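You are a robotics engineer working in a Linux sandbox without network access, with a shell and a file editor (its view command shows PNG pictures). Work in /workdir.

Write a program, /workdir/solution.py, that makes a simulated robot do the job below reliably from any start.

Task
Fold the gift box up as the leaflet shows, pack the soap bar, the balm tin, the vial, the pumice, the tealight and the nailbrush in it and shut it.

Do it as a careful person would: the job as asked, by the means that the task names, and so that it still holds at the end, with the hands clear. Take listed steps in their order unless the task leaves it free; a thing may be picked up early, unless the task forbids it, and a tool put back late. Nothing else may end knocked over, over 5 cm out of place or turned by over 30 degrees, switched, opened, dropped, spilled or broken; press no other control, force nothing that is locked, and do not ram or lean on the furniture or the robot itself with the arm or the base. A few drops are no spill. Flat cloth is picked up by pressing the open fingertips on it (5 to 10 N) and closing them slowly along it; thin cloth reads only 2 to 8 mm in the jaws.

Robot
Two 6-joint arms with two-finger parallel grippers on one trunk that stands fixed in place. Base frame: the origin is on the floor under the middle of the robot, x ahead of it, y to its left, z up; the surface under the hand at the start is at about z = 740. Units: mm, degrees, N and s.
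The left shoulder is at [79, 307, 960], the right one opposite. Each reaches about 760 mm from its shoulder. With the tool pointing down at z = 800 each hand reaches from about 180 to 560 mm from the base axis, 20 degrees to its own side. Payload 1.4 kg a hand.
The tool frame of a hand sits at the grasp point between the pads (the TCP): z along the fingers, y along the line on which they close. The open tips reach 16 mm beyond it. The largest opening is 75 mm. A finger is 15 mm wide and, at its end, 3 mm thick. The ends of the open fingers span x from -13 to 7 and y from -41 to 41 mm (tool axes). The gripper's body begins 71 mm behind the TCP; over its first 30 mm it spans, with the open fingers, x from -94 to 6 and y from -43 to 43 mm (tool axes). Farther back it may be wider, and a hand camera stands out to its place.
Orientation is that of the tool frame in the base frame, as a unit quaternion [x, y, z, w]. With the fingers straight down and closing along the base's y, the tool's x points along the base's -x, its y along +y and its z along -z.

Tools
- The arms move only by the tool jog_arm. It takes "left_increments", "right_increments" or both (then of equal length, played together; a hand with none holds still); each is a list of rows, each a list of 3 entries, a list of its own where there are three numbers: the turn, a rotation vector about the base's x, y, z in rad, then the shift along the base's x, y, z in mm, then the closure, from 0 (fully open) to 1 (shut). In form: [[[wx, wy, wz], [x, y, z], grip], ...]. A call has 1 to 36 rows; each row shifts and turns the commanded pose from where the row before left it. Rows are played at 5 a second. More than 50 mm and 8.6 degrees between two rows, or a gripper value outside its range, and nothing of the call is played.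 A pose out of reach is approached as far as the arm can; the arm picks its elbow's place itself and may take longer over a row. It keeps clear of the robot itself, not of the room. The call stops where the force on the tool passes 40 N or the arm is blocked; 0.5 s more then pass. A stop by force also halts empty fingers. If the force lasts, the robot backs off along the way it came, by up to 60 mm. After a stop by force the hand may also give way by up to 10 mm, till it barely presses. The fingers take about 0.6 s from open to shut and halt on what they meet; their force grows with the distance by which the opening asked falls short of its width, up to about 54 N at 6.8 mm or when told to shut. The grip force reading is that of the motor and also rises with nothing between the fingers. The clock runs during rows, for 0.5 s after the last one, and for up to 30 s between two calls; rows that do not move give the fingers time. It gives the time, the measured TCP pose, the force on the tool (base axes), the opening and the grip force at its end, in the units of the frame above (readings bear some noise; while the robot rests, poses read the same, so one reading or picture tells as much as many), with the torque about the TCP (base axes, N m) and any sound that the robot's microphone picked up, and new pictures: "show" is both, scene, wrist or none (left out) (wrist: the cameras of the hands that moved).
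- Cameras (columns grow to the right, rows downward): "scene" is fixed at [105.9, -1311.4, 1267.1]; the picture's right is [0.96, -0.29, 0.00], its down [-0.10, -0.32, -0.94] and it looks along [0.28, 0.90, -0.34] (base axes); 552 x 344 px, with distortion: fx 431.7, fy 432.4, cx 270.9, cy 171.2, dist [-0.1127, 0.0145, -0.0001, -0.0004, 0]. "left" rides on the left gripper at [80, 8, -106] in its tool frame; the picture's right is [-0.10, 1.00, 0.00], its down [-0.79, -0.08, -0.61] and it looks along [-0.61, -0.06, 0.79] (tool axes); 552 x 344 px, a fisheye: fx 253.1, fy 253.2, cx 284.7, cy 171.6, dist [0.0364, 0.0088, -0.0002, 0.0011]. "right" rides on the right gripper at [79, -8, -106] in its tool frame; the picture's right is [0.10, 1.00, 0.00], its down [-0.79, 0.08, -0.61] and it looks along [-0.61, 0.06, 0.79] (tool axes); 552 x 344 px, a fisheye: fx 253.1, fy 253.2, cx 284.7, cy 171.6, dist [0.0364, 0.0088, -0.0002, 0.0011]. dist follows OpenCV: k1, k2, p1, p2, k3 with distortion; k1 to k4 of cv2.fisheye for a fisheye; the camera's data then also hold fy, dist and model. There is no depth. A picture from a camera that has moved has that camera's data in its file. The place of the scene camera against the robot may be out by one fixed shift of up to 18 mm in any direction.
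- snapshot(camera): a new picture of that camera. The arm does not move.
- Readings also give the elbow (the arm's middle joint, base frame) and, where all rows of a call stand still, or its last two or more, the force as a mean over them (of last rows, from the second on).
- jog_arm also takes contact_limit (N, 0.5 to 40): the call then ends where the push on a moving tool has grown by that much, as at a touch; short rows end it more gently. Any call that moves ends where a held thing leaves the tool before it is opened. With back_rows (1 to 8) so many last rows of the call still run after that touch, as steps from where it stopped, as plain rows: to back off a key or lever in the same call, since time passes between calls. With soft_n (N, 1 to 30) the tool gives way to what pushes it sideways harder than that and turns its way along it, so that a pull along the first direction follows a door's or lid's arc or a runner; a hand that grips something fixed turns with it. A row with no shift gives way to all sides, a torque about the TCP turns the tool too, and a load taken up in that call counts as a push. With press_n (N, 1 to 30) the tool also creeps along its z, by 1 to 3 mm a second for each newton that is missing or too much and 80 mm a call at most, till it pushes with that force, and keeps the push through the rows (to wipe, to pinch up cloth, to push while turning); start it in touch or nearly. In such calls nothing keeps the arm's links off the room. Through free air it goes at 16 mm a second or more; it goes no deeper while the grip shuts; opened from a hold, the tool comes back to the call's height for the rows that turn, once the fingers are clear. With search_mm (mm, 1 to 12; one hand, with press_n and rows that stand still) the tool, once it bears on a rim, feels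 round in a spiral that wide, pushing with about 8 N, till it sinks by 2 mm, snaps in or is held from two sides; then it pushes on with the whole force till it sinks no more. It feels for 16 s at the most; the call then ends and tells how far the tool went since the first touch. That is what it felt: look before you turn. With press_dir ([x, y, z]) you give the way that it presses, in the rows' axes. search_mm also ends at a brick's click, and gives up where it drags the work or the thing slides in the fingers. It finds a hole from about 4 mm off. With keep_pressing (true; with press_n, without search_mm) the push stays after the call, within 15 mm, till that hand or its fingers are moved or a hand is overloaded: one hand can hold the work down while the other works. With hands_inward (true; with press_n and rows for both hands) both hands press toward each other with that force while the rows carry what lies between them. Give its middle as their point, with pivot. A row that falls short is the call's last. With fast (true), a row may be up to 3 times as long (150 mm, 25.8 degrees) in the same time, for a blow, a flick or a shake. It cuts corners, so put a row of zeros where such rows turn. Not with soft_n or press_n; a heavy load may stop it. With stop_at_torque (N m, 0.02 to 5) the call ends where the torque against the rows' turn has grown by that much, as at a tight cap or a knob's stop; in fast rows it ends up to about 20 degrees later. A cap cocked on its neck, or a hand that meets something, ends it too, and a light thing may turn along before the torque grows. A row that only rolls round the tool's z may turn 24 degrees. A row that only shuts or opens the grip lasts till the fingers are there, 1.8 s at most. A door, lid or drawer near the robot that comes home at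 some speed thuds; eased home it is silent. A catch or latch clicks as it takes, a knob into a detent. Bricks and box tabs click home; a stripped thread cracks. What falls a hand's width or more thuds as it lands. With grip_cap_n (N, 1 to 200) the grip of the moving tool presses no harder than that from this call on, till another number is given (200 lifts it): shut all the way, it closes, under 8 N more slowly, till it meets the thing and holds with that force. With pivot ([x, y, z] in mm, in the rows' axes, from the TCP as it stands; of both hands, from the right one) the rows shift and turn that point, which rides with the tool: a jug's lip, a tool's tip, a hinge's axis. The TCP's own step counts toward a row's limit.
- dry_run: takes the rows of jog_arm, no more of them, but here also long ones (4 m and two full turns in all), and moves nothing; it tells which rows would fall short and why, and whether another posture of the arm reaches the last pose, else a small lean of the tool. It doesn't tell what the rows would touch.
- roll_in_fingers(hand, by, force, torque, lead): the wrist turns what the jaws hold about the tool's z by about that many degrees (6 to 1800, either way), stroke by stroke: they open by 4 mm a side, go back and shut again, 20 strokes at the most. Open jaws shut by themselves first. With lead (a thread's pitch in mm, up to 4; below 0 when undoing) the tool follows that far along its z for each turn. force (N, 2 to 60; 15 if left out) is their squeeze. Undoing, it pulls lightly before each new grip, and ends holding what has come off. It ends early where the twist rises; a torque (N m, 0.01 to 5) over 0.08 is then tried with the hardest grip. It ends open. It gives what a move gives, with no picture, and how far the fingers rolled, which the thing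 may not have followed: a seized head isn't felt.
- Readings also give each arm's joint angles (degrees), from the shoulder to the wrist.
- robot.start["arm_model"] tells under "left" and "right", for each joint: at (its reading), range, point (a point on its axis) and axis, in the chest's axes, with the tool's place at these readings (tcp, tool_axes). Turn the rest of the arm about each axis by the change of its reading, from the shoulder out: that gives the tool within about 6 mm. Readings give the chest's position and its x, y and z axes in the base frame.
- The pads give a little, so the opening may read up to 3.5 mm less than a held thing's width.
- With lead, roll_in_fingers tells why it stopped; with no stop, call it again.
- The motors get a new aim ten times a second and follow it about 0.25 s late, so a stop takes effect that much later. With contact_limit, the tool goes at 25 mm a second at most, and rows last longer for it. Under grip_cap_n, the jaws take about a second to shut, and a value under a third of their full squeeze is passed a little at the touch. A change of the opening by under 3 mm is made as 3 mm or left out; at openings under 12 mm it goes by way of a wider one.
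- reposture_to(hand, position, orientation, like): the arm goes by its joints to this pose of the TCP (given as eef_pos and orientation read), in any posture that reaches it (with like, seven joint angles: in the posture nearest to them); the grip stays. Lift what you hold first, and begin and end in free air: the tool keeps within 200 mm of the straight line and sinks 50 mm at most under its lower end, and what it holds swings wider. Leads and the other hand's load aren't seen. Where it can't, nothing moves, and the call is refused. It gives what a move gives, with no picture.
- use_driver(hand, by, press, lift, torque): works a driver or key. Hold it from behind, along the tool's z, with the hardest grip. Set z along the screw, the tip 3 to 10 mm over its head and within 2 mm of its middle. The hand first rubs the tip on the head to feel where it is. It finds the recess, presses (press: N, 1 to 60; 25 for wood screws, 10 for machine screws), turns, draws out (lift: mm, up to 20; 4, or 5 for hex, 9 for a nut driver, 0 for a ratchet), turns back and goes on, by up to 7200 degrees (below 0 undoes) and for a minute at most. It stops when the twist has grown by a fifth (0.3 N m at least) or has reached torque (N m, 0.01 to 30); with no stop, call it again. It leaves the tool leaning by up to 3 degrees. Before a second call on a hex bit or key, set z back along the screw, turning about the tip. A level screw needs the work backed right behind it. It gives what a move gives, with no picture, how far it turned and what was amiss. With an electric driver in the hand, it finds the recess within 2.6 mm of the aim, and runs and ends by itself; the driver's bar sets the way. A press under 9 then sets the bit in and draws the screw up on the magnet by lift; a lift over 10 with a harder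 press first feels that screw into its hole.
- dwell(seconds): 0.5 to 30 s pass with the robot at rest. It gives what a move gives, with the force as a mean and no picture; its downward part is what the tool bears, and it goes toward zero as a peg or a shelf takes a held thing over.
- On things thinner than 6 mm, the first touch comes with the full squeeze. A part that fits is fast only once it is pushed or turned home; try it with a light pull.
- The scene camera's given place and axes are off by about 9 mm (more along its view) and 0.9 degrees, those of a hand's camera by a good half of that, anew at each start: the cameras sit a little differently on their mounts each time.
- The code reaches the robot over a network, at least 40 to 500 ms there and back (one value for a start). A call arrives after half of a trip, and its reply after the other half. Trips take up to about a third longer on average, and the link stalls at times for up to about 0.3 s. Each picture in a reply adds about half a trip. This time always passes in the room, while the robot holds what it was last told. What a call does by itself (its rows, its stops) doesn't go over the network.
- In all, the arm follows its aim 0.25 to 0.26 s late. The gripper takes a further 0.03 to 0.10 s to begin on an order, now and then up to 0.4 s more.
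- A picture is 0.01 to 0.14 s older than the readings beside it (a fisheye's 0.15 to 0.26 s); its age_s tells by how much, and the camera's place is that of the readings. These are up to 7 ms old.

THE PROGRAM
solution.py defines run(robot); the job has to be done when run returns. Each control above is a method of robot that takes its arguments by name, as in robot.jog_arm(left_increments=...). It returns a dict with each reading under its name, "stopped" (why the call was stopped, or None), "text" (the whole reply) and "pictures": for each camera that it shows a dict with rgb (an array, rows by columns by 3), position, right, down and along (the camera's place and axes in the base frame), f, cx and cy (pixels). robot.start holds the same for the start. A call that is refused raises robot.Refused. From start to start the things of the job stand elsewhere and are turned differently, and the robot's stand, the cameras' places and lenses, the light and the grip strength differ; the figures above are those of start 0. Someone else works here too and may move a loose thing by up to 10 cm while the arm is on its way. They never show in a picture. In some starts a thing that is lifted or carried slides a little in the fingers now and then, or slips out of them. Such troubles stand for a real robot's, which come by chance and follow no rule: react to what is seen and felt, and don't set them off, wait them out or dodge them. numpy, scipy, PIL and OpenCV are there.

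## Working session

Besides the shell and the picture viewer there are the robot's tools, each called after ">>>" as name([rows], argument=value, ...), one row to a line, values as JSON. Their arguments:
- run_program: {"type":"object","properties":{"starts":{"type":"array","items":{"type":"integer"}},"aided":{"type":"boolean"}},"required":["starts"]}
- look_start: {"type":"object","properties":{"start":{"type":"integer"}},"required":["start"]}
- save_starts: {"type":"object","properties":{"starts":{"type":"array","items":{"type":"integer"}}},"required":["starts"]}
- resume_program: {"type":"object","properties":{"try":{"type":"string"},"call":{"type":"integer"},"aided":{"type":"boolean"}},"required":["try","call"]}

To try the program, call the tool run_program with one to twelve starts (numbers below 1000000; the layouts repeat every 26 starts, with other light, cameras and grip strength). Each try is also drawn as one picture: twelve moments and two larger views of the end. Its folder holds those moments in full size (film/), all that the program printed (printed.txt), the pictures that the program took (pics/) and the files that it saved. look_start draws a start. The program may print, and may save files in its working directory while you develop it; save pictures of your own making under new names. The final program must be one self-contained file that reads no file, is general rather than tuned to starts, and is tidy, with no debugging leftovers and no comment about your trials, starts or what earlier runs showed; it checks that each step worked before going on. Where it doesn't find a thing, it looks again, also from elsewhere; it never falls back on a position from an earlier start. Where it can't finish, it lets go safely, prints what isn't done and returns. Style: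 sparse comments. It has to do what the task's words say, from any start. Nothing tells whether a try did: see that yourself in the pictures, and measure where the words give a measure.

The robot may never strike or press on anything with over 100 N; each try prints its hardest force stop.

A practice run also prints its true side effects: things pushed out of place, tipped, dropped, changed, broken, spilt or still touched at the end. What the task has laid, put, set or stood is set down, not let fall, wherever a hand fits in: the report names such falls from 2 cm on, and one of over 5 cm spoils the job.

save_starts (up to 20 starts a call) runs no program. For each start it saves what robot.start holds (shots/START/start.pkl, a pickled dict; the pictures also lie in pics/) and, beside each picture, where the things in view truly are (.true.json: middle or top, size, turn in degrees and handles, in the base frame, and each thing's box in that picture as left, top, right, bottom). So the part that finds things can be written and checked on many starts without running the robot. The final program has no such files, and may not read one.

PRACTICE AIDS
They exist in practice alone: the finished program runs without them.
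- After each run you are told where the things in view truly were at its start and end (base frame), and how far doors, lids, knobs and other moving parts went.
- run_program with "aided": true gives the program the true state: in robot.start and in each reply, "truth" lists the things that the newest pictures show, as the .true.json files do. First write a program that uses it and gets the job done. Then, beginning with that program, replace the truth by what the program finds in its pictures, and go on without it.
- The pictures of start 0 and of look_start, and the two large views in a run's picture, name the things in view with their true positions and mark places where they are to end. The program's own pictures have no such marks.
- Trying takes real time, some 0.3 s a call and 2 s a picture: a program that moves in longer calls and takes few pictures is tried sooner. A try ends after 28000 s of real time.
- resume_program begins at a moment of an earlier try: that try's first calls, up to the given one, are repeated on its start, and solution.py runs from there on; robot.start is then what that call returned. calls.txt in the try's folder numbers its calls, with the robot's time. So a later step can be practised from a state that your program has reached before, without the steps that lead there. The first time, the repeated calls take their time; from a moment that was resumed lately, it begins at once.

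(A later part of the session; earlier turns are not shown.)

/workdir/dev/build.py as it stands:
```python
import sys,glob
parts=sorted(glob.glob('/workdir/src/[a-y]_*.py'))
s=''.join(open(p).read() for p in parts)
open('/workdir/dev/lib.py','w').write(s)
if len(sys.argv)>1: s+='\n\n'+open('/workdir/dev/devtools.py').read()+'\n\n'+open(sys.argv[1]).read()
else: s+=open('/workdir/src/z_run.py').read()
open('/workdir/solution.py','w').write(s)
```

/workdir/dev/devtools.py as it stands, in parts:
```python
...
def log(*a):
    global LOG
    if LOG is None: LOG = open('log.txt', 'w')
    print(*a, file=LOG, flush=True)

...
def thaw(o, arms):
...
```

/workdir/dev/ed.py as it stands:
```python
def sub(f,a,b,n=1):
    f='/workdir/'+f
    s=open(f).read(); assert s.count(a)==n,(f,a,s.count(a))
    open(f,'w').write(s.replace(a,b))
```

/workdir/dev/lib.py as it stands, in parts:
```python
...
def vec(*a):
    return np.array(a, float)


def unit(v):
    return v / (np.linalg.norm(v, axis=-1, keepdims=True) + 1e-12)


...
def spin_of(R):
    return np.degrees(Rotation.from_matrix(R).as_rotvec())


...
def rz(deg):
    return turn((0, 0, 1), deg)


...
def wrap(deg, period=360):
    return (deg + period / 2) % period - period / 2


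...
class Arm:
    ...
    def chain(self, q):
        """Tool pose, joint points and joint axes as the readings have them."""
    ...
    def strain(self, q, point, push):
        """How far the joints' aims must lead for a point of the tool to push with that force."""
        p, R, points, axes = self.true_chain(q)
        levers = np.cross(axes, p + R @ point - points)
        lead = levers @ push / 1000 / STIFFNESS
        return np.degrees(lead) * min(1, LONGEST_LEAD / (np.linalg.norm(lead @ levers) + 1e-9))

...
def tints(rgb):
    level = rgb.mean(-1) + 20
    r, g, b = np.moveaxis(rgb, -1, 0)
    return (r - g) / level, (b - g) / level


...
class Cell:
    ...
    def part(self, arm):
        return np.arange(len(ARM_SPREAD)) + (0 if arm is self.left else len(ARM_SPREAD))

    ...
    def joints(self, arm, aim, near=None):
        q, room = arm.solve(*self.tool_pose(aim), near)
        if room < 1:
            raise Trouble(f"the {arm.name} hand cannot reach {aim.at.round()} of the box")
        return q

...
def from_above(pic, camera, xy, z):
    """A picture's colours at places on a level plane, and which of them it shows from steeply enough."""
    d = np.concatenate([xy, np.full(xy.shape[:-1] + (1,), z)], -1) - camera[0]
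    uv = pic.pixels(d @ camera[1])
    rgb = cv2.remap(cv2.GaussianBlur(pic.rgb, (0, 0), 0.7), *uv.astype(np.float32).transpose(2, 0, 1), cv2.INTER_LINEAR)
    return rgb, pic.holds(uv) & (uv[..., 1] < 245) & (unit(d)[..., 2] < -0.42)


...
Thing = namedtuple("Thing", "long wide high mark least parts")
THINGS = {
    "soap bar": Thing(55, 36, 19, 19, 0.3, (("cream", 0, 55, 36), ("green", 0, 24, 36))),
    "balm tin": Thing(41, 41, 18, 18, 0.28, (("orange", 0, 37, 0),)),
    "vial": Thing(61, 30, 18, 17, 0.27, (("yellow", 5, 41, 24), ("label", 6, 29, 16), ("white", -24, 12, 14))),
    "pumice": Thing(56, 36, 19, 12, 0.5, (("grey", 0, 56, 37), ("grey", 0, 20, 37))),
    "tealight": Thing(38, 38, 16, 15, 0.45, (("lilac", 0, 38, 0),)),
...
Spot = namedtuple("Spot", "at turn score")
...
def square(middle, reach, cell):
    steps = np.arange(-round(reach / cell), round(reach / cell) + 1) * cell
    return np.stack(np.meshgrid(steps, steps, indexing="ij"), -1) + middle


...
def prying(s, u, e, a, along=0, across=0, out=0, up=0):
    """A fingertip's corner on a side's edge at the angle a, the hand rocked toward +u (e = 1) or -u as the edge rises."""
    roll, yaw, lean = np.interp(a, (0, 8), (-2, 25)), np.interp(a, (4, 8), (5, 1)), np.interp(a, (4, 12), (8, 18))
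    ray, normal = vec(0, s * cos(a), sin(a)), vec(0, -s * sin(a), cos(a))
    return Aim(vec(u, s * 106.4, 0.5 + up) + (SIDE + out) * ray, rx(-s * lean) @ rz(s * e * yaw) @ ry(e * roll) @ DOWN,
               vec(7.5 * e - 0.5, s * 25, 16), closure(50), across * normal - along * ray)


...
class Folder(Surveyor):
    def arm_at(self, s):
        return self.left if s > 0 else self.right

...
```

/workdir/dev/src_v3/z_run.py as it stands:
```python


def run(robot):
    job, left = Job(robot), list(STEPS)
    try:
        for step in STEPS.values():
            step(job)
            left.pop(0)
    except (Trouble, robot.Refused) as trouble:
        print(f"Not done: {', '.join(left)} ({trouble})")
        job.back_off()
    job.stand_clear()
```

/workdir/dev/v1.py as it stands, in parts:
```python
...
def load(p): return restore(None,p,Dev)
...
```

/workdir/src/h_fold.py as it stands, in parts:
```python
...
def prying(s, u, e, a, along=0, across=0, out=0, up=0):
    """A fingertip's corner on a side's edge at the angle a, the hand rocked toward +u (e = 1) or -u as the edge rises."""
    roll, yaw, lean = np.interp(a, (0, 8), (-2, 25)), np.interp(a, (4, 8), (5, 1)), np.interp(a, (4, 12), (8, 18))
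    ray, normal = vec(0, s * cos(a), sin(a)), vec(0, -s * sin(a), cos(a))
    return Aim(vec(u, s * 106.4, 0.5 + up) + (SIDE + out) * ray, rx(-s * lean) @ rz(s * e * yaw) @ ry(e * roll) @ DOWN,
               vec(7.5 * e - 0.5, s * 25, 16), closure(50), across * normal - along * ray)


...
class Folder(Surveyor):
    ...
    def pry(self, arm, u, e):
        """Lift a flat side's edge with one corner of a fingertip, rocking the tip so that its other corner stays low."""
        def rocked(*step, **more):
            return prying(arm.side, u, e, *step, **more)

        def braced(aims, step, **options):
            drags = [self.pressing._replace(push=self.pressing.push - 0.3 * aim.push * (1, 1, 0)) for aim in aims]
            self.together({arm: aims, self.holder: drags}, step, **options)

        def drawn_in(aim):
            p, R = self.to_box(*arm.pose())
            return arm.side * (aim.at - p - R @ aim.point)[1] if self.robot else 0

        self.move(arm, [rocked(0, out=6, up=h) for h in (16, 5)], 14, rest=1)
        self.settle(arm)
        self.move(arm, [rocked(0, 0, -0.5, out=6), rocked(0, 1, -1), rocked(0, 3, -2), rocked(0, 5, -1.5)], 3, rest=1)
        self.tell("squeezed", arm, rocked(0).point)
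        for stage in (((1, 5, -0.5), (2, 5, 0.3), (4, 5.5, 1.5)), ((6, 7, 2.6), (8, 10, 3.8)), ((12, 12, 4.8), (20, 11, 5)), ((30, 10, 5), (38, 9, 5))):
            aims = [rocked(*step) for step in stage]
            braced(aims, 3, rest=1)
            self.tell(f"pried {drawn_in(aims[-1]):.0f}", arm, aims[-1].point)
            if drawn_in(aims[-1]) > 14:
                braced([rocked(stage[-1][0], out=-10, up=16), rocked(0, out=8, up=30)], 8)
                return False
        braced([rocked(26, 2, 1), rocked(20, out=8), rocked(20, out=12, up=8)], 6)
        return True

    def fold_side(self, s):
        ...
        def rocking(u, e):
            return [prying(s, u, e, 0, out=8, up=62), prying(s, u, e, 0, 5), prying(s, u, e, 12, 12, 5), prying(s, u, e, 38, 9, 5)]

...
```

```bash
cd /workdir; for s in 117 138 109; do echo == $s; sed -n '/===== 1/,/CHECKP/p' runs/069_start$s/log.txt | grep -v saw | cut -c1-150 | head -48; done; sed -n '1,/CHECKP/p' runs/069_start138/log.txt | cut -c1-200
```

```text
== 117
===== 1 fold up the sides
 plan right [-10] [-40, 45, -20, -15, 30] 11
 plan right [-40, -1] None 0
squeezed t104 c51 r tip[-39,-151,1] lag[1,5,0] P[-0.5,3.9,-1.8] w50.2 box[460.0,27.0,29.0] 
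pried 6 t106 c52 r tip[-38,-150,4] lag[2,6,0] P[-0.1,4.6,0.8] w50.5 sideR=3
pried 8 t108 c53 r tip[-38,-147,10] lag[2,8,3] P[-0.1,9.5,2.1] w50.8 sideR=8
pried 8 t110 c54 r tip[-38,-145,17] lag[2,8,-1] P[-0.9,10.9,1.4] w51.0 sideR=16
pried 3 t112 c55 r tip[-40,-142,27] lag[0,3,-4] P[-0.8,9.5,0.0] w50.8 sideR=30
up t120 c58 r tip[-40,-131,32] lag[0,-8,-1] P[-0.0,4.8,1.5] w50.5 sideR=53
over t129 c60 r tip[-34,-47,29] lag[-1,-1,13] P[1.4,4.1,-13.3] w50.0 sideR=144 fearR=-23 bearR=-23
 plan left [-10] [0, -45, 20, -15, 20] 11
 plan left [0, -1] None 0
squeezed t157 c72 l tip[1,154,0] lag[1,-2,-0] P[-0.0,-4.2,-0.8] w50.8 sideR=84 fearR=-9 bearR=-9
pried 2 t159 c73 l tip[1,153,4] lag[1,-2,0] P[-0.3,-5.0,1.8] w50.8 sideL=3
pried 73 t161 c74 l tip[16,82,46] lag[16,-73,38] P[0.5,-0.8,-0.4] w50.5 sideL=0
squeezed t171 c80 l tip[6,153,0] lag[2,-2,-0] P[-0.4,-4.4,-0.4] w50.8 
pried 3 t174 c81 l tip[7,153,5] lag[3,-3,1] P[-0.4,-5.2,1.6] w50.8 sideL=3
   >> 82 stopped in row 7 (left hand): the arm was blocked (hand on something outside); the commanded pose is now the measured one
TROUBLE a move was stopped: stopped in row 7 (left hand): the arm was blocked (hand on something outside); the commanded pose is now the measured one 
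 plan left [-10] [0, -28, 0, -15, 20] 14
 plan left [0, -1] None 0
squeezed t213 c100 l tip[3,153,-0] lag[3,-3,-1] P[0.5,-2.8,-2.6] w50.5 box[459.0,25.0,29.0] 
pried 3 t215 c101 l tip[4,152,4] lag[4,-3,0] P[0.7,-4.1,2.3] w50.5 sideL=3
   >> 102 stopped in row 7 (left hand): the arm was blocked (hand on something outside); the commanded pose is now the measured one
TROUBLE a move was stopped: stopped in row 7 (left hand): the arm was blocked (hand on something outside); the commanded pose is now the measured one 
 plan left [-10] [0, -28, 0, -15, 20] 14
 plan left [0, -1] None 0
squeezed t255 c120 l tip[4,153,-1] lag[4,-3,-1] P[-0.3,-3.8,-1.2] w50.5 box[461.0,23.0,29.0] 
pried 4 t257 c121 l tip[5,152,4] lag[5,-4,0] P[-0.3,-4.7,2.2] w50.5 sideL=4
   >> 122 stopped in row 7 (left hand): the arm was blocked (hand on something outside); the commanded pose is now the measured one
TROUBLE a move was stopped: stopped in row 7 (left hand): the arm was blocked (hand on something outside); the commanded pose is now the measured one 
 plan left [-10] [0, -28, 0, -15, 20] 13
 plan left [0, -1] None 0
squeezed t296 c139 l tip[1,153,-1] lag[1,-3,-1] P[0.1,-3.9,-1.2] w50.5 box[463.0,21.0,29.0] 
pried 4 t299 c140 l tip[2,152,4] lag[2,-4,-0] P[-0.1,-4.4,2.7] w50.5 sideL=4
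   >> 141 stopped in row 7 (left hand): the arm was blocked (hand on something outside); the commanded pose is now the measured one
TROUBLE a move was stopped: stopped in row 7 (left hand): the arm was blocked (hand on something outside); the commanded pose is now the measured one 
Traceback (most recent call last):
  File "solution.py", line 2351, in run
    STEPS[names[k]](c); dump(c, f'{k:02d}')
    ~~~~~~~~~~~~~~~^^^
  File "solution.py", line 2150, in raise_sides
    self.repeat(partial(self.fold_side, s), lambda failed: self.angles["side" + TAG[s]] > 78, partial(self.look_at_side, s))
    ~~~~~~~~~~~^^^^^^^^^^^^^^^^^^^^^^^^^^^^^^^^^^^^^^^^^^^^^^^^^^^^^^^^^^^^^^^^^^^^^^^^^^^^^^^^^^^^^^^^^^^^^^^^^^^^^^^^^^^^^
  File "solution.py", line 2121, in repeat
    raise trouble or Trouble("it did not come out as it should")
  File "solution.py", line 2106, in attempt
    act()
== 138
===== 1 fold up the sides
 plan right [-10] [0, 28, 0, -15, 30] 11
 plan right [0, -1] None 0
squeezed t179 c78 r tip[-2,-153,-1] lag[-2,3,-1] P[0.1,4.4,-0.3] w50.5 box[401.0,-133.0,16.0] 
pried 4 t182 c79 r tip[0,-152,3] lag[0,4,-1] P[0.1,5.0,0.9] w50.5 sideR=4
pried 5 t184 c80 r tip[-0,-151,9] lag[-0,5,1] P[0.4,9.8,1.4] w51.0 sideR=8
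pried 5 t186 c81 r tip[-1,-148,15] lag[-1,5,-2] P[-0.4,11.4,2.1] w51.0 box[401.0,-132.0,16.0] sideR=16
pried 1 t189 c82 r tip[-2,-144,28] lag[-2,1,-3] P[-0.6,10.0,0.8] w51.0 sideR=32
up t198 c85 r tip[-0,-126,34] lag[-0,-2,1] P[0.4,4.3,0.6] w50.5 sideR=63
over t208 c87 r tip[5,-49,27] lag[-1,-3,11] P[1.9,4.4,-14.9] w49.9 sideR=147 bearR=-29 fearR=-29
 plan left [-10] [0, -45, 0, -15, 20] 13
 plan left [0, -1] None 0
squeezed t243 c102 l tip[0,155,-0] lag[0,-1,-1] P[0.2,-4.9,-2.2] w50.5 sideR=86 fearR=-13 bearR=-13
pried 2 t246 c103 l tip[0,154,4] lag[0,-2,1] P[-0.1,-5.2,1.4] w50.5 sideL=4
   >> 104 stopped in row 7 (left hand): the arm was blocked (hand on something outside); the commanded pose is now the measured one
TROUBLE a move was stopped: stopped in row 7 (left hand): the arm was blocked (hand on something outside); the commanded pose is now the measured one 
 plan left [-10] [0, -28, 20, -15, 20] 17
 plan left [0, -1] None 0
squeezed t298 c124 l tip[1,156,1] lag[1,0,0] P[0.9,-4.1,-1.9] w50.5 box[401.0,-133.0,16.0] 
pried 0 t301 c125 l tip[1,155,4] lag[1,-0,-0] P[1.0,-5.2,1.0] w50.5 sideL=3
   >> 126 stopped in row 7 (left hand): the arm was blocked (hand on something outside); the commanded pose is now the measured one
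TROUBLE a move was stopped: stopped in row 7 (left hand): the arm was blocked (hand on something outside); the commanded pose is now the measured one 
 plan left [-10] [0, -28, 20, -15, 20] 17
 plan left [0, -1] None 0
squeezed t346 c144 l tip[2,154,1] lag[2,-2,0] P[0.4,-3.8,-1.2] w50.5 box[402.0,-136.0,17.0] 
pried 2 t349 c145 l tip[2,153,4] lag[2,-2,0] P[0.3,-4.5,2.1] w50.5 sideL=3
   >> 146 stopped in row 7 (left hand): the arm was blocked (hand on something outside); the commanded pose is now the measured one
TROUBLE a move was stopped: stopped in row 7 (left hand): the arm was blocked (hand on something outside); the commanded pose is now the measured one 
 plan left [-10] [0, -28, 20, -15, 20] 17
 plan left [0, -1] None 0
squeezed t395 c164 l tip[1,154,1] lag[1,-2,0] P[0.4,-3.9,-2.1] w50.5 box[402.0,-138.0,17.0] 
pried 3 t398 c165 l tip[1,153,4] lag[1,-3,0] P[0.7,-4.9,1.3] w50.5 sideL=4
pried 4 t400 c166 l tip[0,152,8] lag[0,-4,1] P[0.4,-7.6,2.0] w50.8 sideL=8
   >> 167 stopped in row 6 (left hand): the arm was blocked (hand on something outside); the commanded pose is now the measured one
TROUBLE a move was stopped: stopped in row 6 (left hand): the arm was blocked (hand on something outside); the commanded pose is now the measured one 
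Traceback (most recent call last):
  File "solution.py", line 2351, in run
    STEPS[names[k]](c); dump(c, f'{k:02d}')
    ~~~~~~~~~~~~~~~^^^
  File "solution.py", line 2150, in raise_sides
    self.repeat(partial(self.fold_side, s), lambda failed: self.angles["side" + TAG[s]] > 78, partial(self.look_at_side, s))
    ~~~~~~~~~~~^^^^^^^^^^^^^^^^^^^^^^^^^^^^^^^^^^^^^^^^^^^^^^^^^^^^^^^^^^^^^^^^^^^^^^^^^^^^^^^^^^^^^^^^^^^^^^^^^^^^^^^^^^^^^
  File "solution.py", line 2121, in repeat
    raise trouble or Trouble("it did not come out as it should")
  File "solution.py", line 2106, in attempt
    act()
    ~~~^^
  File "solution.py", line 1526, in fold_side
== 109
===== 1 fold up the sides
 plan right [10] [0, 28, 0, -15, 30] 11
 plan right [0, 1] None 0
squeezed t94 c49 r tip[1,-152,0] lag[1,4,-0] P[0.2,3.8,1.0] w50.5 box[379.0,-36.0,-32.0] 
pried 4 t96 c50 r tip[0,-152,3] lag[0,4,-0] P[0.5,4.4,3.0] w50.5 sideR=4
pried 57 t98 c51 r tip[14,-98,25] lag[14,57,18] P[0.4,-0.8,0.6] w50.2 sideR=1
squeezed t107 c56 r tip[6,-152,-0] lag[2,4,-1] P[0.1,4.1,0.3] w50.5 
pried 4 t109 c57 r tip[5,-151,4] lag[1,4,0] P[0.2,4.5,2.6] w50.5 sideR=5
pried 56 t111 c58 r tip[17,-99,26] lag[13,56,19] P[0.3,-0.8,0.6] w50.2 sideR=1
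squeezed t120 c63 r tip[-2,-152,-0] lag[2,4,-1] P[-0.1,4.0,1.3] w50.5 
pried 4 t122 c64 r tip[-2,-152,4] lag[2,4,-0] P[0.1,4.7,2.1] w50.5 sideR=4
pried 57 t124 c65 r tip[11,-98,25] lag[15,57,18] P[0.3,-0.8,0.6] w50.2 sideR=1
squeezed t132 c70 r tip[2,-152,-0] lag[2,4,-1] P[-0.2,4.2,0.3] w50.5 
pried 4 t135 c71 r tip[2,-152,4] lag[2,4,0] P[-0.1,4.9,1.6] w50.5 sideR=5
pried 5 t137 c72 r tip[2,-150,9] lag[2,5,2] P[-0.6,9.6,1.2] w50.9 sideR=9
pried 4 t138 c73 r tip[3,-148,16] lag[3,4,-1] P[-0.7,10.9,1.4] w50.9 sideR=17
pried 1 t140 c74 r tip[3,-145,26] lag[3,1,-5] P[0.1,9.7,0.6] w50.9 sideR=30
up t149 c77 r tip[3,-132,35] lag[3,-9,2] P[-1.7,6.3,-2.5] w50.5 sideR=53
over t158 c79 r tip[-4,-46,26] lag[3,-0,9] P[-1.0,5.0,-13.0] w50.2 sideR=150 fearR=-41 bearR=-40
 plan left [-10] [0, -45, 0, -15, 20] 13
 plan left [0, -1] None 0
squeezed t190 c94 l tip[0,154,-0] lag[0,-2,-1] P[0.1,-4.3,-1.0] w50.5 sideR=87 fearR=-18 bearR=-18
pried 3 t192 c95 l tip[1,153,3] lag[1,-3,-1] P[0.2,-5.2,1.0] w50.5 sideL=3
pried 5 t194 c96 l tip[1,150,10] lag[1,-5,2] P[0.4,-9.8,1.5] w50.9 sideL=8
pried 4 t196 c97 l tip[1,148,17] lag[1,-4,-1] P[0.1,-11.6,0.5] w51.3 sideL=16
pried 1 t198 c98 l tip[-0,145,29] lag[-0,-1,-2] P[-0.6,-9.9,0.0] w50.9 sideL=32
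up t206 c101 l tip[1,129,34] lag[1,6,1] P[0.0,-4.7,0.6] w50.5 sideL=60
over t215 c103 l tip[6,51,28] lag[-0,5,11] P[1.4,-4.6,-12.5] w50.2 sideL=145 bearL=-23 fearL=-23
CHECKPOINT 01 call 109
===== 0 find the box and the things
 saw 10 left 400,-136,16 d-1.3,-3.1,-0.4 n187 0.97 
 saw 12 left 399,-138,17 d-1.6,-5.1,0.7 n87 0.82 
 saw 14 left 400,-140,16 d-1.0,-7.2,0.3 n92 0.48 
 saw 16 left 400,-141,16 d-0.9,-7.7,0.2 n103 0.72 
 saw 18 left 400,-141,16 d-0.8,-8.3,0.1 n162 0.84 
 saw 20 left 400,-142,16 d-0.5,-8.8,0.3 n176 0.99 
 saw 23 right 403,-139,16 d1.8,-6.2,0.4 n186 0.93 
 saw 25 right 404,-138,16 d2.5,-5.3,0.4 n115 0.97 
 saw 27 right 404,-135,16 d2.7,-2.4,0.5 n225 0.85 
 saw 29 right 403,-136,16 d1.9,-2.7,0.3 n136 0.90 
 saw 31 right 404,-136,16 d2.6,-2.7,0.4 n130 0.83 
 saw 33 right 404,-135,16 d2.8,-2.4,0.3 n134 0.97 
 spotted 35 left soap[427,144,748 16 0.40]d8,-1 vial[391,311,748 188 0.40]d6,0 | not balm0.12 pumi0.09 teal0.04 nail0.15
 spotted 37 right pumi[526,-345,748 156 0.83]d6,-2 teal[504,-429,748 0 0.82]d5,-4 nail[483,-513,748 172 0.69]d6,-6 | not soap0.00 balm0.02 vial0.05
 spotted 39 left soap[426,145,748 16 0.50]d7,0 vial[391,311,748 188 0.35]d6,0 | not balm0.12 pumi0.13 teal0.11 nail0.16
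 spotted 41 left soap[425,144,748 16 0.40]d6,-1 vial[390,309,748 192 0.33]d5,-2 | not balm0.17 pumi0.08 teal0.06 nail0.06
 spotted 43 left soap[428,143,748 16 0.45]d9,-2 vial[393,311,748 188 0.33]d8,0 | not balm0.21 pumi0.14 teal0.07 nail0.22
 spotted 46 right soap[420,139,748 16 0.37]d1,-6 vial[385,303,748 178 0.25]d0,-8 | not balm0.26 pumi0.21 teal0.00 nail0.11
 spotted 49 left soap[422,144,748 16 0.40]d3,-1 | not balm0.01 vial0.06 pumi0.22 teal0.06 nail0.08
 spotted 51 left vial[393,308,748 194 0.31]d8,-3 | not soap0.07 balm0.18 pumi0.18 teal0.31 nail0.15
 spotted 54 right  | not soap0.00 balm0.00 vial0.01 pumi0.04 teal0.05 nail0.07
 spotted 56 left soap[423,145,748 16 0.46]d4,0 | not balm0.12 vial0.08 pumi0.18 teal0.06 nail0.08
 spotted 58 left  | not soap0.10 balm0.12 vial0.08 pumi0.38 teal0.20 nail0.11
 spotted 60 left pumi[766,103,740 -10 0.51]d246,446 | not soap0.03 balm0.05 vial0.03 teal0.19 nail0.08
 spotted 62 left  | not soap0.00 balm0.00 vial0.03 pumi0.36 teal0.08 nail0.08
 spotted 64 left  | not soap0.01 balm0.24 vial0.05 pumi0.06 teal0.14 nail0.08
 spotted 67 right  | not soap0.00 balm0.00 vial0.01 pumi0.05 teal0.05 nail0.13
 spotted 69 left balm[500,426,740 0 0.34]d98,198 | not soap0.00 vial0.06 pumi0.46 teal0.02 nail0.28
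CHECKPOINT 00 call 69
```

```bash
cd /workdir; cat > dev/t26.py <<'E'
import sys; sys.path.insert(0,'/workdir/dev')
from lib import *
from v1 import load
np.set_printoptions(precision=1,suppress=True,linewidth=170)
for st,s,u,e in ((117,1,0,-1),(138,1,0,-1),(117,-1,-40,-1),(138,-1,0,-1),(109,1,0,-1),(109,-1,0,1),(111,1,0,-1),(113,1,0,-1)):
    c=load(f'/workdir/runs/069_start{st}/00.state'); arm=c.arm_at(s); o=f'{st} {s}'
    for step in ((6,7,2.6),(7,8.5,3.2),(8,10,3.8),(12,12,4.8),(20,11,5),(38,9,5)):
        aim=prying(s,u,e,*step); q=c.joints(arm,aim); lead=arm.strain(q,aim.point,rz(c.box[2])@aim.push)
        p0,R0=arm.chain(q)[:2]; p1,R1=arm.chain(q+lead)[:2]
        o+=f' | {np.linalg.norm(p1-p0):.0f}mm {np.linalg.norm(spin_of(R1@R0.T)):.1f}°'
        if step[0]==8: l=lead; qq=q
    print(o,l,qq)
E
cat dev/v1.py | head -20; python dev/t26.py; grep -n "^8[0-2]\b\|^ *8[0-2]" runs/069_start117/calls.txt | cut -c1-900
```

```text
import sys,pickle; sys.path.insert(0,'/workdir/dev')
src=open('/workdir/dev/lib.py').read()+'\n'+open('/workdir/dev/devtools.py').read()
exec(src)
def load(p): return restore(None,p,Dev)
def plan_view(c,path='/workdir/tmp/m.png'):
    im=np.full((700,1300,3),255,np.uint8)
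    px=lambda P: np.rint(np.c_[650-P[:,1],800-P[:,0]]).astype(np.int32)
    for k,b in c.blocks.items():
        cv2.polylines(im,[px(corners(b.half)@rz(b.turn)[:2,:2].T+b.at)],True,(255,0,0) if b.top<760 else (0,0,255))
    fr=fold_frames(c.angles)
    for n,f in BORDERS.items(): cv2.polylines(im,[px((f@fr[n][0].T+fr[n][1])@rz(c.box[2]).T+(*c.box[:2],0))],True,(0,128,0))
    cv2.imwrite(path,im)
if __name__=='__main__':
    c=load(sys.argv[1]); plan_view(c); print(c.box)
    for k,b in c.blocks.items(): print(k,b.at,round(b.turn),b.half,b.top)
117 1 | 70mm 13.9° | 86mm 17.1° | 86mm 17.1° | 86mm 17.0° | 86mm 17.1° | 81mm 16.6° [  1.2  -1.6  -2.7 -11.4  -4.8   1.8] [ 30.5  21.6 136.6  -8.2 105.2  57.1]
138 1 | 74mm 14.5° | 86mm 16.8° | 86mm 16.8° | 86mm 16.6° | 86mm 16.8° | 85mm 17.1° [  1.2  -1.7  -2.6 -11.4  -3.8   1.7] [ 48.3  35.3 113.5   9.1 107.3  62.8]
117 -1 | 43mm 8.5° | 53mm 10.6° | 62mm 12.7° | 76mm 15.7° | 72mm 14.9° | 62mm 12.8° [  3.5  -0.5   0.    1.6 -11.2   2.2] [19.  43.7 97.8 14.5 74.3 -6.9]
138 -1 | 38mm 8.5° | 47mm 10.6° | 56mm 12.8° | 70mm 16.1° | 67mm 15.3° | 58mm 13.3° [  2.9  -0.2   0.6   3.6 -11.    2.2] [ -0.6  32.1 119.7   9.5  72.7 -11.9]
109 1 | 42mm 8.5° | 51mm 10.5° | 60mm 12.6° | 73mm 15.5° | 68mm 14.7° | 59mm 12.5° [  3.4  -0.5  -0.    1.1 -11.2   2.2] [ 23.9  40.3 104.5  12.   73.4  -4.8]
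109 -1 | 46mm 10.0° | 53mm 11.6° | 59mm 13.2° | 69mm 15.6° | 64mm 14.6° | 53mm 12.3° [ 0.9 -1.5 -2.2 -7.5 -8.8  3.1] [ 11.   39.4 115.4  34.2  64.8  38.6]
111 1 | 34mm 8.4° | 41mm 10.4° | 49mm 12.4° | 60mm 15.3° | 57mm 14.4° | 49mm 12.1° [  2.5  -0.4  -0.    0.5 -11.2   2.2] [ 17.6  21.2 138.   -8.   77.2  -2.2]
113 1 | 61mm 12.2° | 76mm 15.1° | 84mm 16.6° | 84mm 16.6° | 84mm 16.8° | 68mm 14.1° [ 2.4 -1.7 -2.3 -9.9 -7.7  2. ] [ 50.   36.6 111.8   7.9  99.1  39.8]
80:80 171.2 s jog_arm
81:81 173.5 s jog_arm
82:82 176.0 s jog_arm
```

```bash
cd /workdir; python - <<'E'
import sys; sys.path.insert(0,'dev')
from ed import sub
sub('src/h_fold.py','roll, yaw, lean = np.interp(a, (0, 8), (-2, 25)), np.interp(a, (4, 8), (5, 1)), np.interp(a, (4, 12), (8, 18))',
 'roll, yaw, lean = (np.interp(a, (0, 2.5, 4.5, 7), turns) for turns in ((-2, 8, 16, 23), (5, 5, -1, -1), (8, 8, 14, 18)))')
sub('src/h_fold.py','(((1, 5, -0.5), (2, 5, 0.3), (4, 5.5, 1.5)), ((6, 7, 2.6), (8, 10, 3.8)), ((12, 12, 4.8), (20, 11, 5)), ((30, 10, 5), (38, 9, 5)))',
 '(((1, 5, -0.7), (2.5, 5.5, 0), (4.5, 6.5, 0.7)), ((7, 7, 2.3), (10, 7, 4.2)), ((15, 7, 4.8), (25, 7, 5), (38, 6.5, 5)))')
sub('src/h_fold.py','prying(s, u, e, 12, 12, 5), prying(s, u, e, 38, 9, 5)','prying(s, u, e, 10, 7, 4), prying(s, u, e, 38, 7, 5)')
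E
ls runs/*/saw*s.pkl | awk -F/ '{print $2}' | uniq -c | tr '\n' ' '; cat src/d_see.py | head -110; cat shots/100/pics/*left.true.json | head -c 1200
```

```text
     22 062_start1      22 062_start24      20 062_start5       2 062_start7       2 063_start5       2 063_start7      20 066_start17       4 066_start35      38 066_start39       2 066_start59      46 066_start8      23 066_start81      10 069_start109      10 069_start111      14 069_start113       2 069_start117      10 069_start123      16 069_start138 

# ---------------------------------------------------------------- seeing the box


def make_rim():
    """Points along the card's cut edges: panel, flat place, outward direction."""
    rim = []
    for name, (_, _, _, outline) in PANELS.items():
        centre = outline.mean(0)
        for a, b in zip(outline, np.roll(outline, -1, 0)):
            length = np.linalg.norm(b - a)
            if length < 8:
                continue
            out = vec(a[1] - b[1], b[0] - a[0]) / length
            out *= np.sign(out @ (a - centre))
            for t in np.linspace(3 / length, 1 - 3 / length, max(2, int(length / 5))):
                p = a + t * (b - a)
                joined = any(outside(n, p + 0.5 * out) < 0 for n in PANELS if n != name)
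                rim.append((list(PANELS).index(name), *p, *out, joined))
    return np.array(rim)


RIM = make_rim()


def hits(frames, eye, rays):
    """Distance along each ray to each panel (inf where it passes)."""
    far = np.full((len(PANELS), len(rays)), np.inf)
    for k, name in enumerate(PANELS):
        R, t = frames[name]
        o, d = (eye - t) @ R, rays @ R
        s = (CARD / 2 - o[2]) / np.where(np.abs(d[:, 2]) < 1e-6, 1e-6, d[:, 2])
        ok = (s > 0) & (outside(name, o[:2] + s[:, None] * d[:, :2]) < 0.5)
        far[k, ok] = s[ok]
    return far


def tints(rgb):
    level = rgb.mean(-1) + 20
    r, g, b = np.moveaxis(rgb, -1, 0)
    return (r - g) / level, (b - g) / level


def is_card(rgb):
    red, blue = tints(rgb)
    lit = rgb.max(-1) > np.where(red > 0.12, 55, 105)
    return (red > 0.012) & (red < 0.5) & (blue > -0.3 * red - 0.035) & (blue < red + 0.03) & lit


def is_table(rgb):
    red, blue = tints(rgb)
    return (blue - red > 0.13) & (red < -0.04) & (rgb.max(-1) > 60)


def is_ground(rgb):
    """Anything that is neither card nor the dark robot."""
    return is_table(rgb) | ((rgb.max(-1) > 150) & ~is_card(rgb))


def white_balance(data):
    """Gains that make the gripper's body, at the foot of a hand picture, grey."""
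    body = np.asarray(data["rgb"])[305:335, 200:370].reshape(-1, 3).mean(0)
    return body.mean() / body


def develop(data, balance):
    """A picture in true hues, with the table at one brightness and clipped colours made good."""
    raw = np.asarray(data["rgb"]).astype(np.float32)
    full_r, full_g, full_b = np.moveaxis(cv2.blur(raw, (3, 3)) > 250, -1, 0)
    r, g, b = np.moveaxis(raw * balance, -1, 0)
    g = np.where(full_g & full_b & ~full_r, np.maximum(g, 1.2 * r), g)
    b = np.where(full_b, np.maximum(b, np.where(full_r, 1.0, 1.1) * g), b)
    table = is_table(np.stack([r, g, b], -1))
    level = np.median(g[table]) if table.sum() > 2000 else 170
    r = np.where(full_r, np.maximum(r, (1.05 if level > 195 else 1.0) * g), r)
    return Picture(data, (np.stack([r, g, b], -1) * 170 / level).astype(np.float32), 255 * balance * 170 / level)


def make_borders():
    borders = {}
    for name, (_, _, _, outline) in PANELS.items():
        legs = zip(outline, np.roll(outline, -1, 0))
        flat = np.concatenate([np.linspace(a, b, 1 + int(np.linalg.norm(b - a) / 35), endpoint=False) for a, b in legs])
        borders[name] = np.c_[flat, np.full(len(flat), CARD / 2)]
    return borders


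BORDERS = make_borders()


def card_votes(pic):
    """A quarter-size picture: 1 on card, -1 where there is none."""
    smooth = cv2.GaussianBlur(pic.rgb, (0, 0), 1.0)
    return cv2.resize(is_card(smooth) - is_ground(smooth).astype(np.float32), None, fx=0.25, fy=0.25, interpolation=cv2.INTER_AREA)


def silhouette(pic, eye, axes, angles):
    frames, mask = fold_frames(angles), np.zeros((int(pic.size[1]) // 4, int(pic.size[0]) // 4), np.uint8)
    P = [flat @ frames[name][0].T + frames[name][1] for name, flat in BORDERS.items()]
    uv = np.rint(((pic.pixels((np.concatenate(P) - eye) @ axes) + 0.5) / 4 - 0.5) * 16).astype(np.int32)
    for part in np.split(uv, np.cumsum([len(p) for p in P])[:-1]):
        cv2.fillPoly(mask, [part], 1, shift=4)
    return mask


def climb(score, x, spread, strides=(1, 0.5, 0.25, 0.12)):
    """Pattern search for the best score, in strides that are parts of each value's spread."""
    best = score(x)
    for stride in strides:
{"time_s": 0.0, "things": [{"name": "gift box", "centre": [389.0, -46.0, 741.0], "size": [213.0, 153.0, 3.0], "yaw": -74.0, "tilt": 0, "foot_top_z": [740.0, 743.0], "box": [104, 45, 274, 189]}, {"name": "soap bar", "centre": [477.0, 306.0, 757.0], "size": [55.0, 36.0, 19.0], "yaw": -115.0, "tilt": 0, "foot_top_z": [748.0, 767.0], "box": [399, 155, 438, 188]}, {"name": "gift box inside", "top": [390.0, -45.0, 743.0], "size": [186.0, 116.0], "yaw": -74.0}, {"name": "balm tin", "centre": [551.0, 265.0, 757.0], "size": [41.0, 41.0, 18.0], "yaw": -129.0, "tilt": 0, "foot_top_z": [748.0, 766.0]}, {"name": "vial", "centre": [625.0, 223.0, 757.0], "size": [61.0, 30.0, 18.0], "yaw": -122.0, "tilt": 0, "foot_top_z": [748.0, 766.0], "box": [344, 229, 365, 248]}, {"name": "pumice", "centre": [521.0, -424.0, 757.0], "size": [56.0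, 36.0, 19.0], "yaw": -136.0, "tilt": 0, "foot_top_z": [748.0, 767.0], "box": [41, 193, 64, 218]}, {"name": "tealight", "centre": [453.0, -371.0, 756.0], "size": [38.0, 38.0, 16.0], "yaw": -128.0, "tilt": 0, "foot_top_z": [748.0, 764.0], "box": [42, 170, 61, 190]}, {"name": "nailbrush", "centre": [386.0, -319.0, 757.0], "size": [62.0, 28.0, 19.0], "yaw": -122.0, "tilt":
```

```bash
cd /workdir; python dev/build.py; cat > dev/data.py <<'E'
import sys,glob,pickle; sys.path.insert(0,'/workdir/dev')
import v1
from v1 import *
def dataset(pattern='/workdir/runs/0[6-9]*/saw*s.pkl'):
    out=[]
    for f in sorted(glob.glob(pattern)):
        pic,cam,box,T,tb,spots=pickle.load(open(f,'rb'))
        if not T: continue
        out.append(dict(f=f,pic=thaw(pic,{}),cam=cam,box=box,T=T,tb=tb,spots=spots))
    last={}
    for d in out:
        run=d['f'].split('/')[-2]
        if d['tb'] is not None: last[run]=(d['box']-d['tb'])[:2]
    for d in out:
        run=d['f'].split('/')[-2]
        g=(d['box']-d['tb'])[:2] if d['tb'] is not None else last.get(run,np.zeros(2))
        d['lab']={n:(vec(*(np.array(t['centre'][:2])+g),t['foot_top_z'][0]),t['yaw']) for n,t in d['T'].items()}
    return out
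E
cat > dev/t27.py <<'E'
from data import *
D=dataset(); print(len(D))
rng=np.random.default_rng(0)
rows=[]
for name,t in THINGS.items():
    P=[]
    for d in D:
        if name in d['lab']:
            at,yaw=d['lab'][name]
            xy=square(0,44,1.1)@rz(yaw)[:2,:2].T+at[:2]
            rgb,sh=from_above(d['pic'],d['cam'],xy,at[2]+t.mark)
            if sh.mean()>0.9: P.append((d['f'].split('/')[-2],np.clip(rgb[:,:,::-1],0,255).astype(np.uint8)))
    print(name,len(P))
    by={}
    for r,p in P: by.setdefault(r,[]).append(p)
    sel=[]
    k=0
    for v in by.values(): rng.shuffle(v)
    while len(sel)<40 and k<30:
        sel+=[v[k] for v in by.values() if k<len(v)]; k+=1
    sel=(sel+[sel[0]*0]*40)[:40]
    rows+=[np.hstack(sel[:20]),np.hstack(sel[20:])]
cv2.imwrite('/workdir/tmp/m.png',np.vstack(rows))
E
cd dev; python t27.py
```

```text
265
soap bar 124
balm tin 113
vial 108
pumice 141
tealight 132
nailbrush 112
```

View /workdir/tmp/m.png

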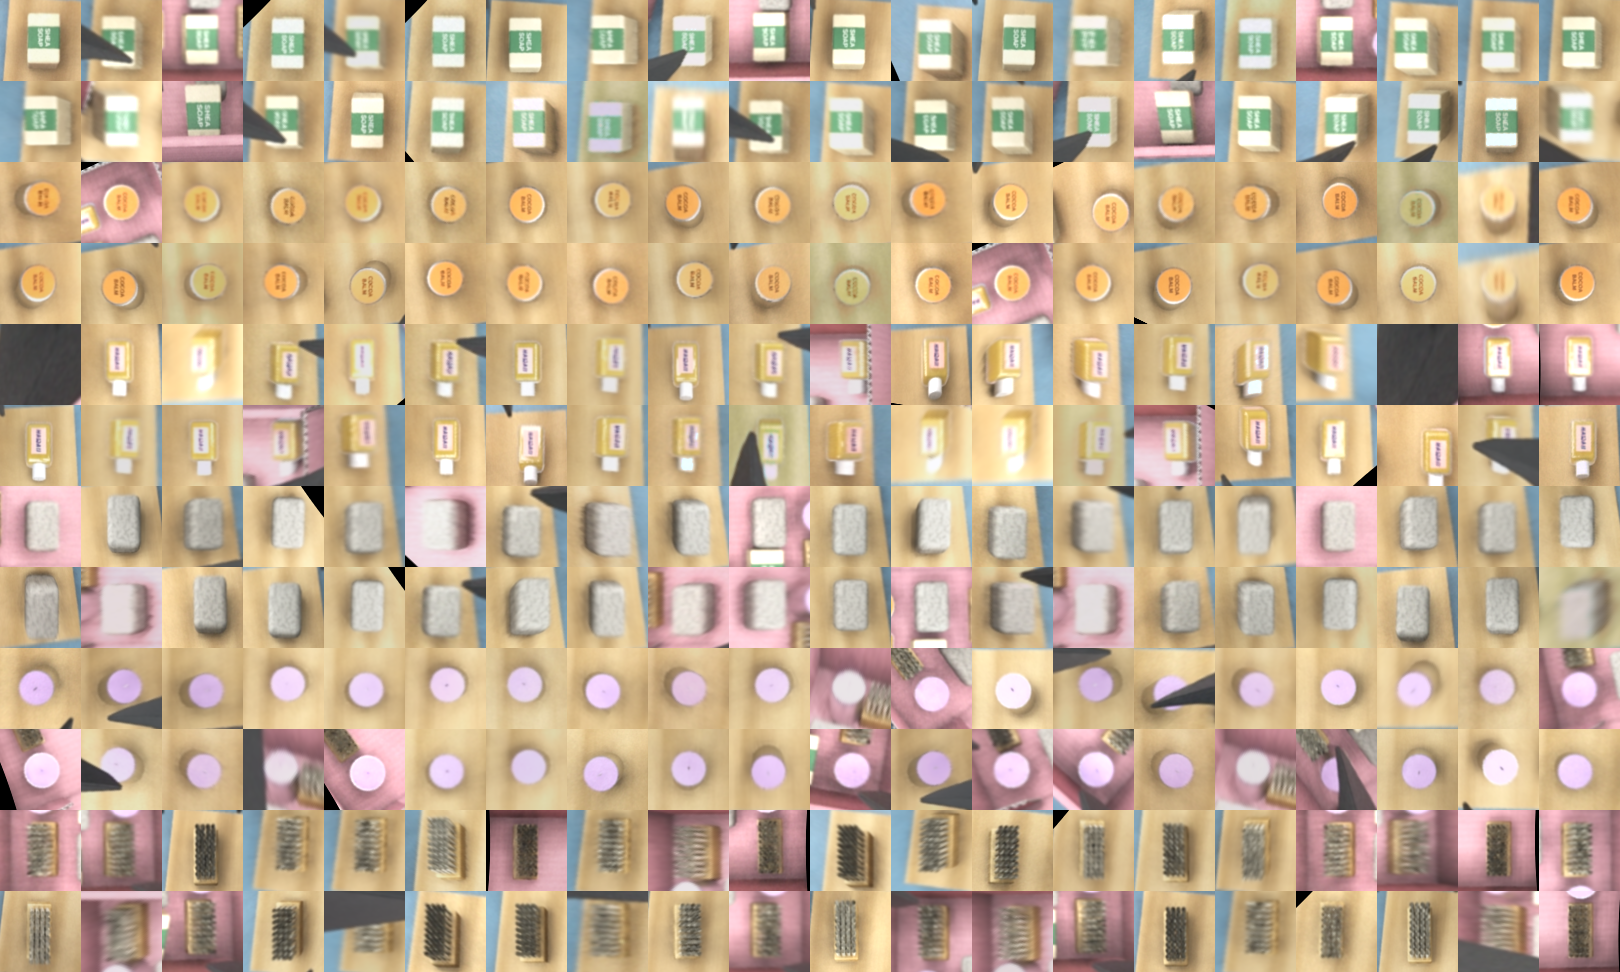

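```bash
cd /workdir; cat > dev/m2.py <<'E'
from data import *
COLOURS = dict(cream=(240, 238, 218), green=(122, 167, 128), orange=(240, 180, 100), yellow=(226, 198, 120), label=(240, 216, 213),
               white=(250, 248, 245), grey=(202, 200, 191), lilac=(242, 212, 254), bristle=(125, 118, 102), wood=(208, 179, 132))
THINGS = {
    "soap bar": Thing(55, 36, 19, 19, 0.3, (("cream", 0, 55, 35), ("green", 0, 24, 35))),
    "balm tin": Thing(41, 41, 18, 18, 0.28, (("orange", 0, 38, 0),)),
    "vial": Thing(61, 30, 18, 17, 0.27, (("yellow", 6, 45, 27), ("label", 6, 29, 16), ("white", -24, 14, 15))),
    "pumice": Thing(56, 36, 19, 14, 0.5, (("grey", 0, 55, 35),)),
    "tealight": Thing(38, 38, 16, 15, 0.45, (("lilac", 0, 38, 0),)),
    "nailbrush": Thing(62, 28, 19, 15, 0.4, (("bristle", 0, 56, 22),)),
}
P=dict(st=0.1,sl=0.4,eps=0.012,blur=1.5,wl=0.5,band=1.5,pc=0.5)
def likeness(rgb, colour, white=255):
    seen = np.minimum(rgb, white)
    gain = (seen[..., 1] + 1) / min(COLOURS[colour][1], np.max(white) if np.ndim(white)==0 else white[1])
    (red, blue), (red0, blue0) = tints(seen), tints(np.minimum(np.multiply.outer(gain, COLOURS[colour]), white))
    light = np.log(gain) / np.where(gain > 1, 0.7*P['sl'], 2*P['sl'] if colour == "bristle" else P['sl'])
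    return np.exp(-((red - red0) ** 2 + (blue - blue0) ** 2) / (2 * P['st'] ** 2) - light ** 2 / 2).astype(np.float32)

def edge_ways(layers, cell, faint):
    gx, gy = np.gradient(ndimage.gaussian_filter(layers, (0, P['blur'] / cell, P['blur'] / cell)), cell, axis=(1, 2))
    ways = ((gx + 1j * gy) ** 2).sum(0)
    return ways / ((gx ** 2 + gy ** 2).sum(0) + faint ** 2)

@lru_cache(maxsize=None)
def pattern(name, yaw, cell):
    along, across = np.moveaxis(square(0, 38, cell) @ rz(yaw)[:2, :2], -1, 0)
    masks = []
    for colour, at, long, wide in THINGS[name].parts:
        out = np.maximum(np.abs(along - at) - long / 2, np.abs(across) - wide / 2) if wide else np.hypot(along - at, across) - long / 2
        inside = np.clip(0.5 - out / cell, 0, 1)
        masks = [mask * (1 - inside) for mask in masks] + [inside]
    ways = edge_ways(np.array(masks), cell, 0.3)
    ways /= np.abs(ways).sum()
    return np.dstack([ways.real, ways.imag]).astype(np.float32), [(mask / mask.sum()).astype(np.float32) for mask in masks]

def match_thing(name, pic, camera, middle, reach, cell, yaws, full=False):
    thing, best = THINGS[name], Spot(middle, 0, 0)
    rgb, shown = from_above(pic, camera, square(middle[:2], reach + 38, cell), middle[2] + thing.mark)
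    ways = edge_ways(np.array([*tints(rgb), P['wl'] * np.log(rgb.mean(-1) + 20)]), cell, P['eps']) * shown
    ways = np.dstack([ways.real, ways.imag]).astype(np.float32)
    likes = [likeness(rgb, part[0], pic.white) * shown for part in thing.parts]
    top=0; det=None
    for yaw in yaws if thing.long > thing.wide else (0,):
        outline, masks = pattern(name, int(yaw), cell)
        colours = np.maximum([cv2.matchTemplate(like, mask, cv2.TM_CCORR) for like, mask in zip(likes, masks)], 0).prod(0) ** (1 / len(masks))
        edge = cv2.matchTemplate(ways, outline, cv2.TM_CCORR)
        score = edge * colours ** P['pc']
        top=np.maximum(top,score)
        if score.max() > best.score:
            k=np.unravel_index(score.argmax(), score.shape)
            best = Spot(vec(*square(middle[:2], reach, cell)[k], middle[2]), yaw, score.max()); det=edge[k],colours[k]
    return (best,top,det) if full else best

def centre(d):
    eye,axes=d['cam']; ray=axes@unit(vec(0,-0.3,1)); return eye+ray*(748-eye[2])/ray[2]

def evaluate(D,names=None,show=True):
    R={}
    for name in names or THINGS:
        pos,neg,oth=[],[],[]
        for k,d in enumerate(D):
            pic,cam=d['pic'],d['cam']
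            lab=d['lab']
            if name in lab:
                at,yaw=lab[name]
                rgb,sh=from_above(pic,cam,square(at[:2],20,4),at[2]+18)
                dist=np.linalg.norm(at-cam[0]); dark=(rgb.max(-1)<85).mean()
                if sh.all() and (dark<0.1 or name=='nailbrush' and np.median(rgb[...,0]-rgb[...,2])>6) and dist<380:
                    r=match_thing(name,pic,cam,at,10,2,range(0,360 if name=='vial' else 180,12))
                    s,_,det=match_thing(name,pic,cam,r.at,3,1,r.turn+np.arange(-8,9,2),True)
                    pos.append((s.score,*(det or (0,0)),np.linalg.norm(s.at-at),abs(wrap(s.turn-yaw,180)) if THINGS[name].long>THINGS[name].wide else 0,k,r.score))
            if k%2==0:
                m=centre(d); s,top,det=match_thing(name,pic,cam,m,150,2,range(0,360 if name=='vial' else 180,12),True)
                G=square(m[:2],150,2); allp={**{n:v[0] for n,v in d['spots'].items()},**{n:v[0] for n,v in lab.items()}}
                near={n:np.linalg.norm(G-p[:2],axis=-1)<30 for n,p in allp.items()}
                any_=np.any(list(near.values())+[G[...,0]<-1e9],0)
                t=np.where(any_,0,top); neg.append((t.max(),k,*G[np.unravel_index(t.argmax(),t.shape)]))
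                o=np.any([v for n,v in near.items() if n!=name]+[G[...,0]<-1e9],0)&~near.get(name,G[...,0]<-1e9)
                oth.append(np.where(o,top,0).max())
        pos,neg=np.array(pos),np.array(neg); R[name]=pos,neg
        q=lambda x,p:' '.join(f'{v:.2f}' for v in np.percentile(x,p))
        if show: print(f"{name:9s} n{len(pos)} pos {q(pos[:,0],(0,3,10,50))} edge {q(pos[:,1],(0,10,50))} col {q(pos[:,2],(0,10,50))} | neg {q(neg[:,0],(90,97,100))} other {q(oth,(90,100))} | err {q(pos[:,3],(50,90))} yaw {q(pos[:,4],(50,90,100))}",flush=True)
    return R
def sheet(D,R):
    rows=[]
    for name,(pos,neg) in R.items():
        def patch(k,xy,s):
            im=np.clip(from_above(D[int(k)]['pic'],D[int(k)]['cam'],square(xy,44,1.1),748+16)[0][:,:,::-1],0,255).astype(np.uint8).copy()
            cv2.putText(im,f'{s:.2f} {int(k)}',(1,10),0,0.35,(0,0,200),1); return im
        rows.append(np.hstack([patch(p[5],D[int(p[5])]['lab'][name][0][:2],p[0]) for p in pos[np.argsort(pos[:,0])[:10]]]+[patch(n[1],n[2:],n[0]) for n in neg[np.argsort(-neg[:,0])[:8]]]))
    cv2.imwrite('/workdir/tmp/m.png',np.vstack(rows))
if __name__=='__main__':
    for a in sys.argv[1:]: k,v=a.split('='); P[k]=float(v)
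    D=dataset(); t=time.time(); sheet(D,evaluate(D)); print(time.time()-t)
E
cd dev; OMP_NUM_THREADS=1 python m2.py
```

```text
soap bar  n117 pos 0.01 0.03 0.47 0.67 edge 0.08 0.64 0.83 col 0.00 0.49 0.64 | neg 0.07 0.09 0.39 other 0.06 0.18 | err 3.00 7.07 yaw 0.00 1.40 88.00
balm tin  n112 pos 0.15 0.30 0.35 0.60 edge 0.24 0.73 0.85 col 0.06 0.25 0.50 | neg 0.20 0.27 0.43 other 0.15 0.21 | err 3.00 6.30 yaw 0.00 0.00 0.00
vial      n100 pos 0.12 0.38 0.42 0.50 edge 0.28 0.53 0.64 col 0.16 0.49 0.60 | neg 0.14 0.17 0.22 other 0.18 0.20 | err 3.00 8.06 yaw 4.00 8.10 13.00
pumice    n115 pos 0.46 0.55 0.65 0.75 edge 0.53 0.68 0.78 col 0.71 0.83 0.92 | neg 0.33 0.40 0.41 other 0.49 0.55 | err 3.00 6.08 yaw 1.00 2.00 5.00
tealight  n101 pos 0.73 0.84 0.85 0.88 edge 0.85 0.91 0.95 col 0.60 0.81 0.88 | neg 0.21 0.29 0.38 other 0.24 0.31 | err 3.00 5.83 yaw 0.00 0.00 0.00
nailbrush n93 pos 0.23 0.33 0.49 0.65 edge 0.27 0.53 0.73 col 0.50 0.70 0.82 | neg 0.28 0.31 0.35 other 0.27 0.46 | err 3.16 7.21 yaw 1.00 2.00 83.00
122.9873685836792
```

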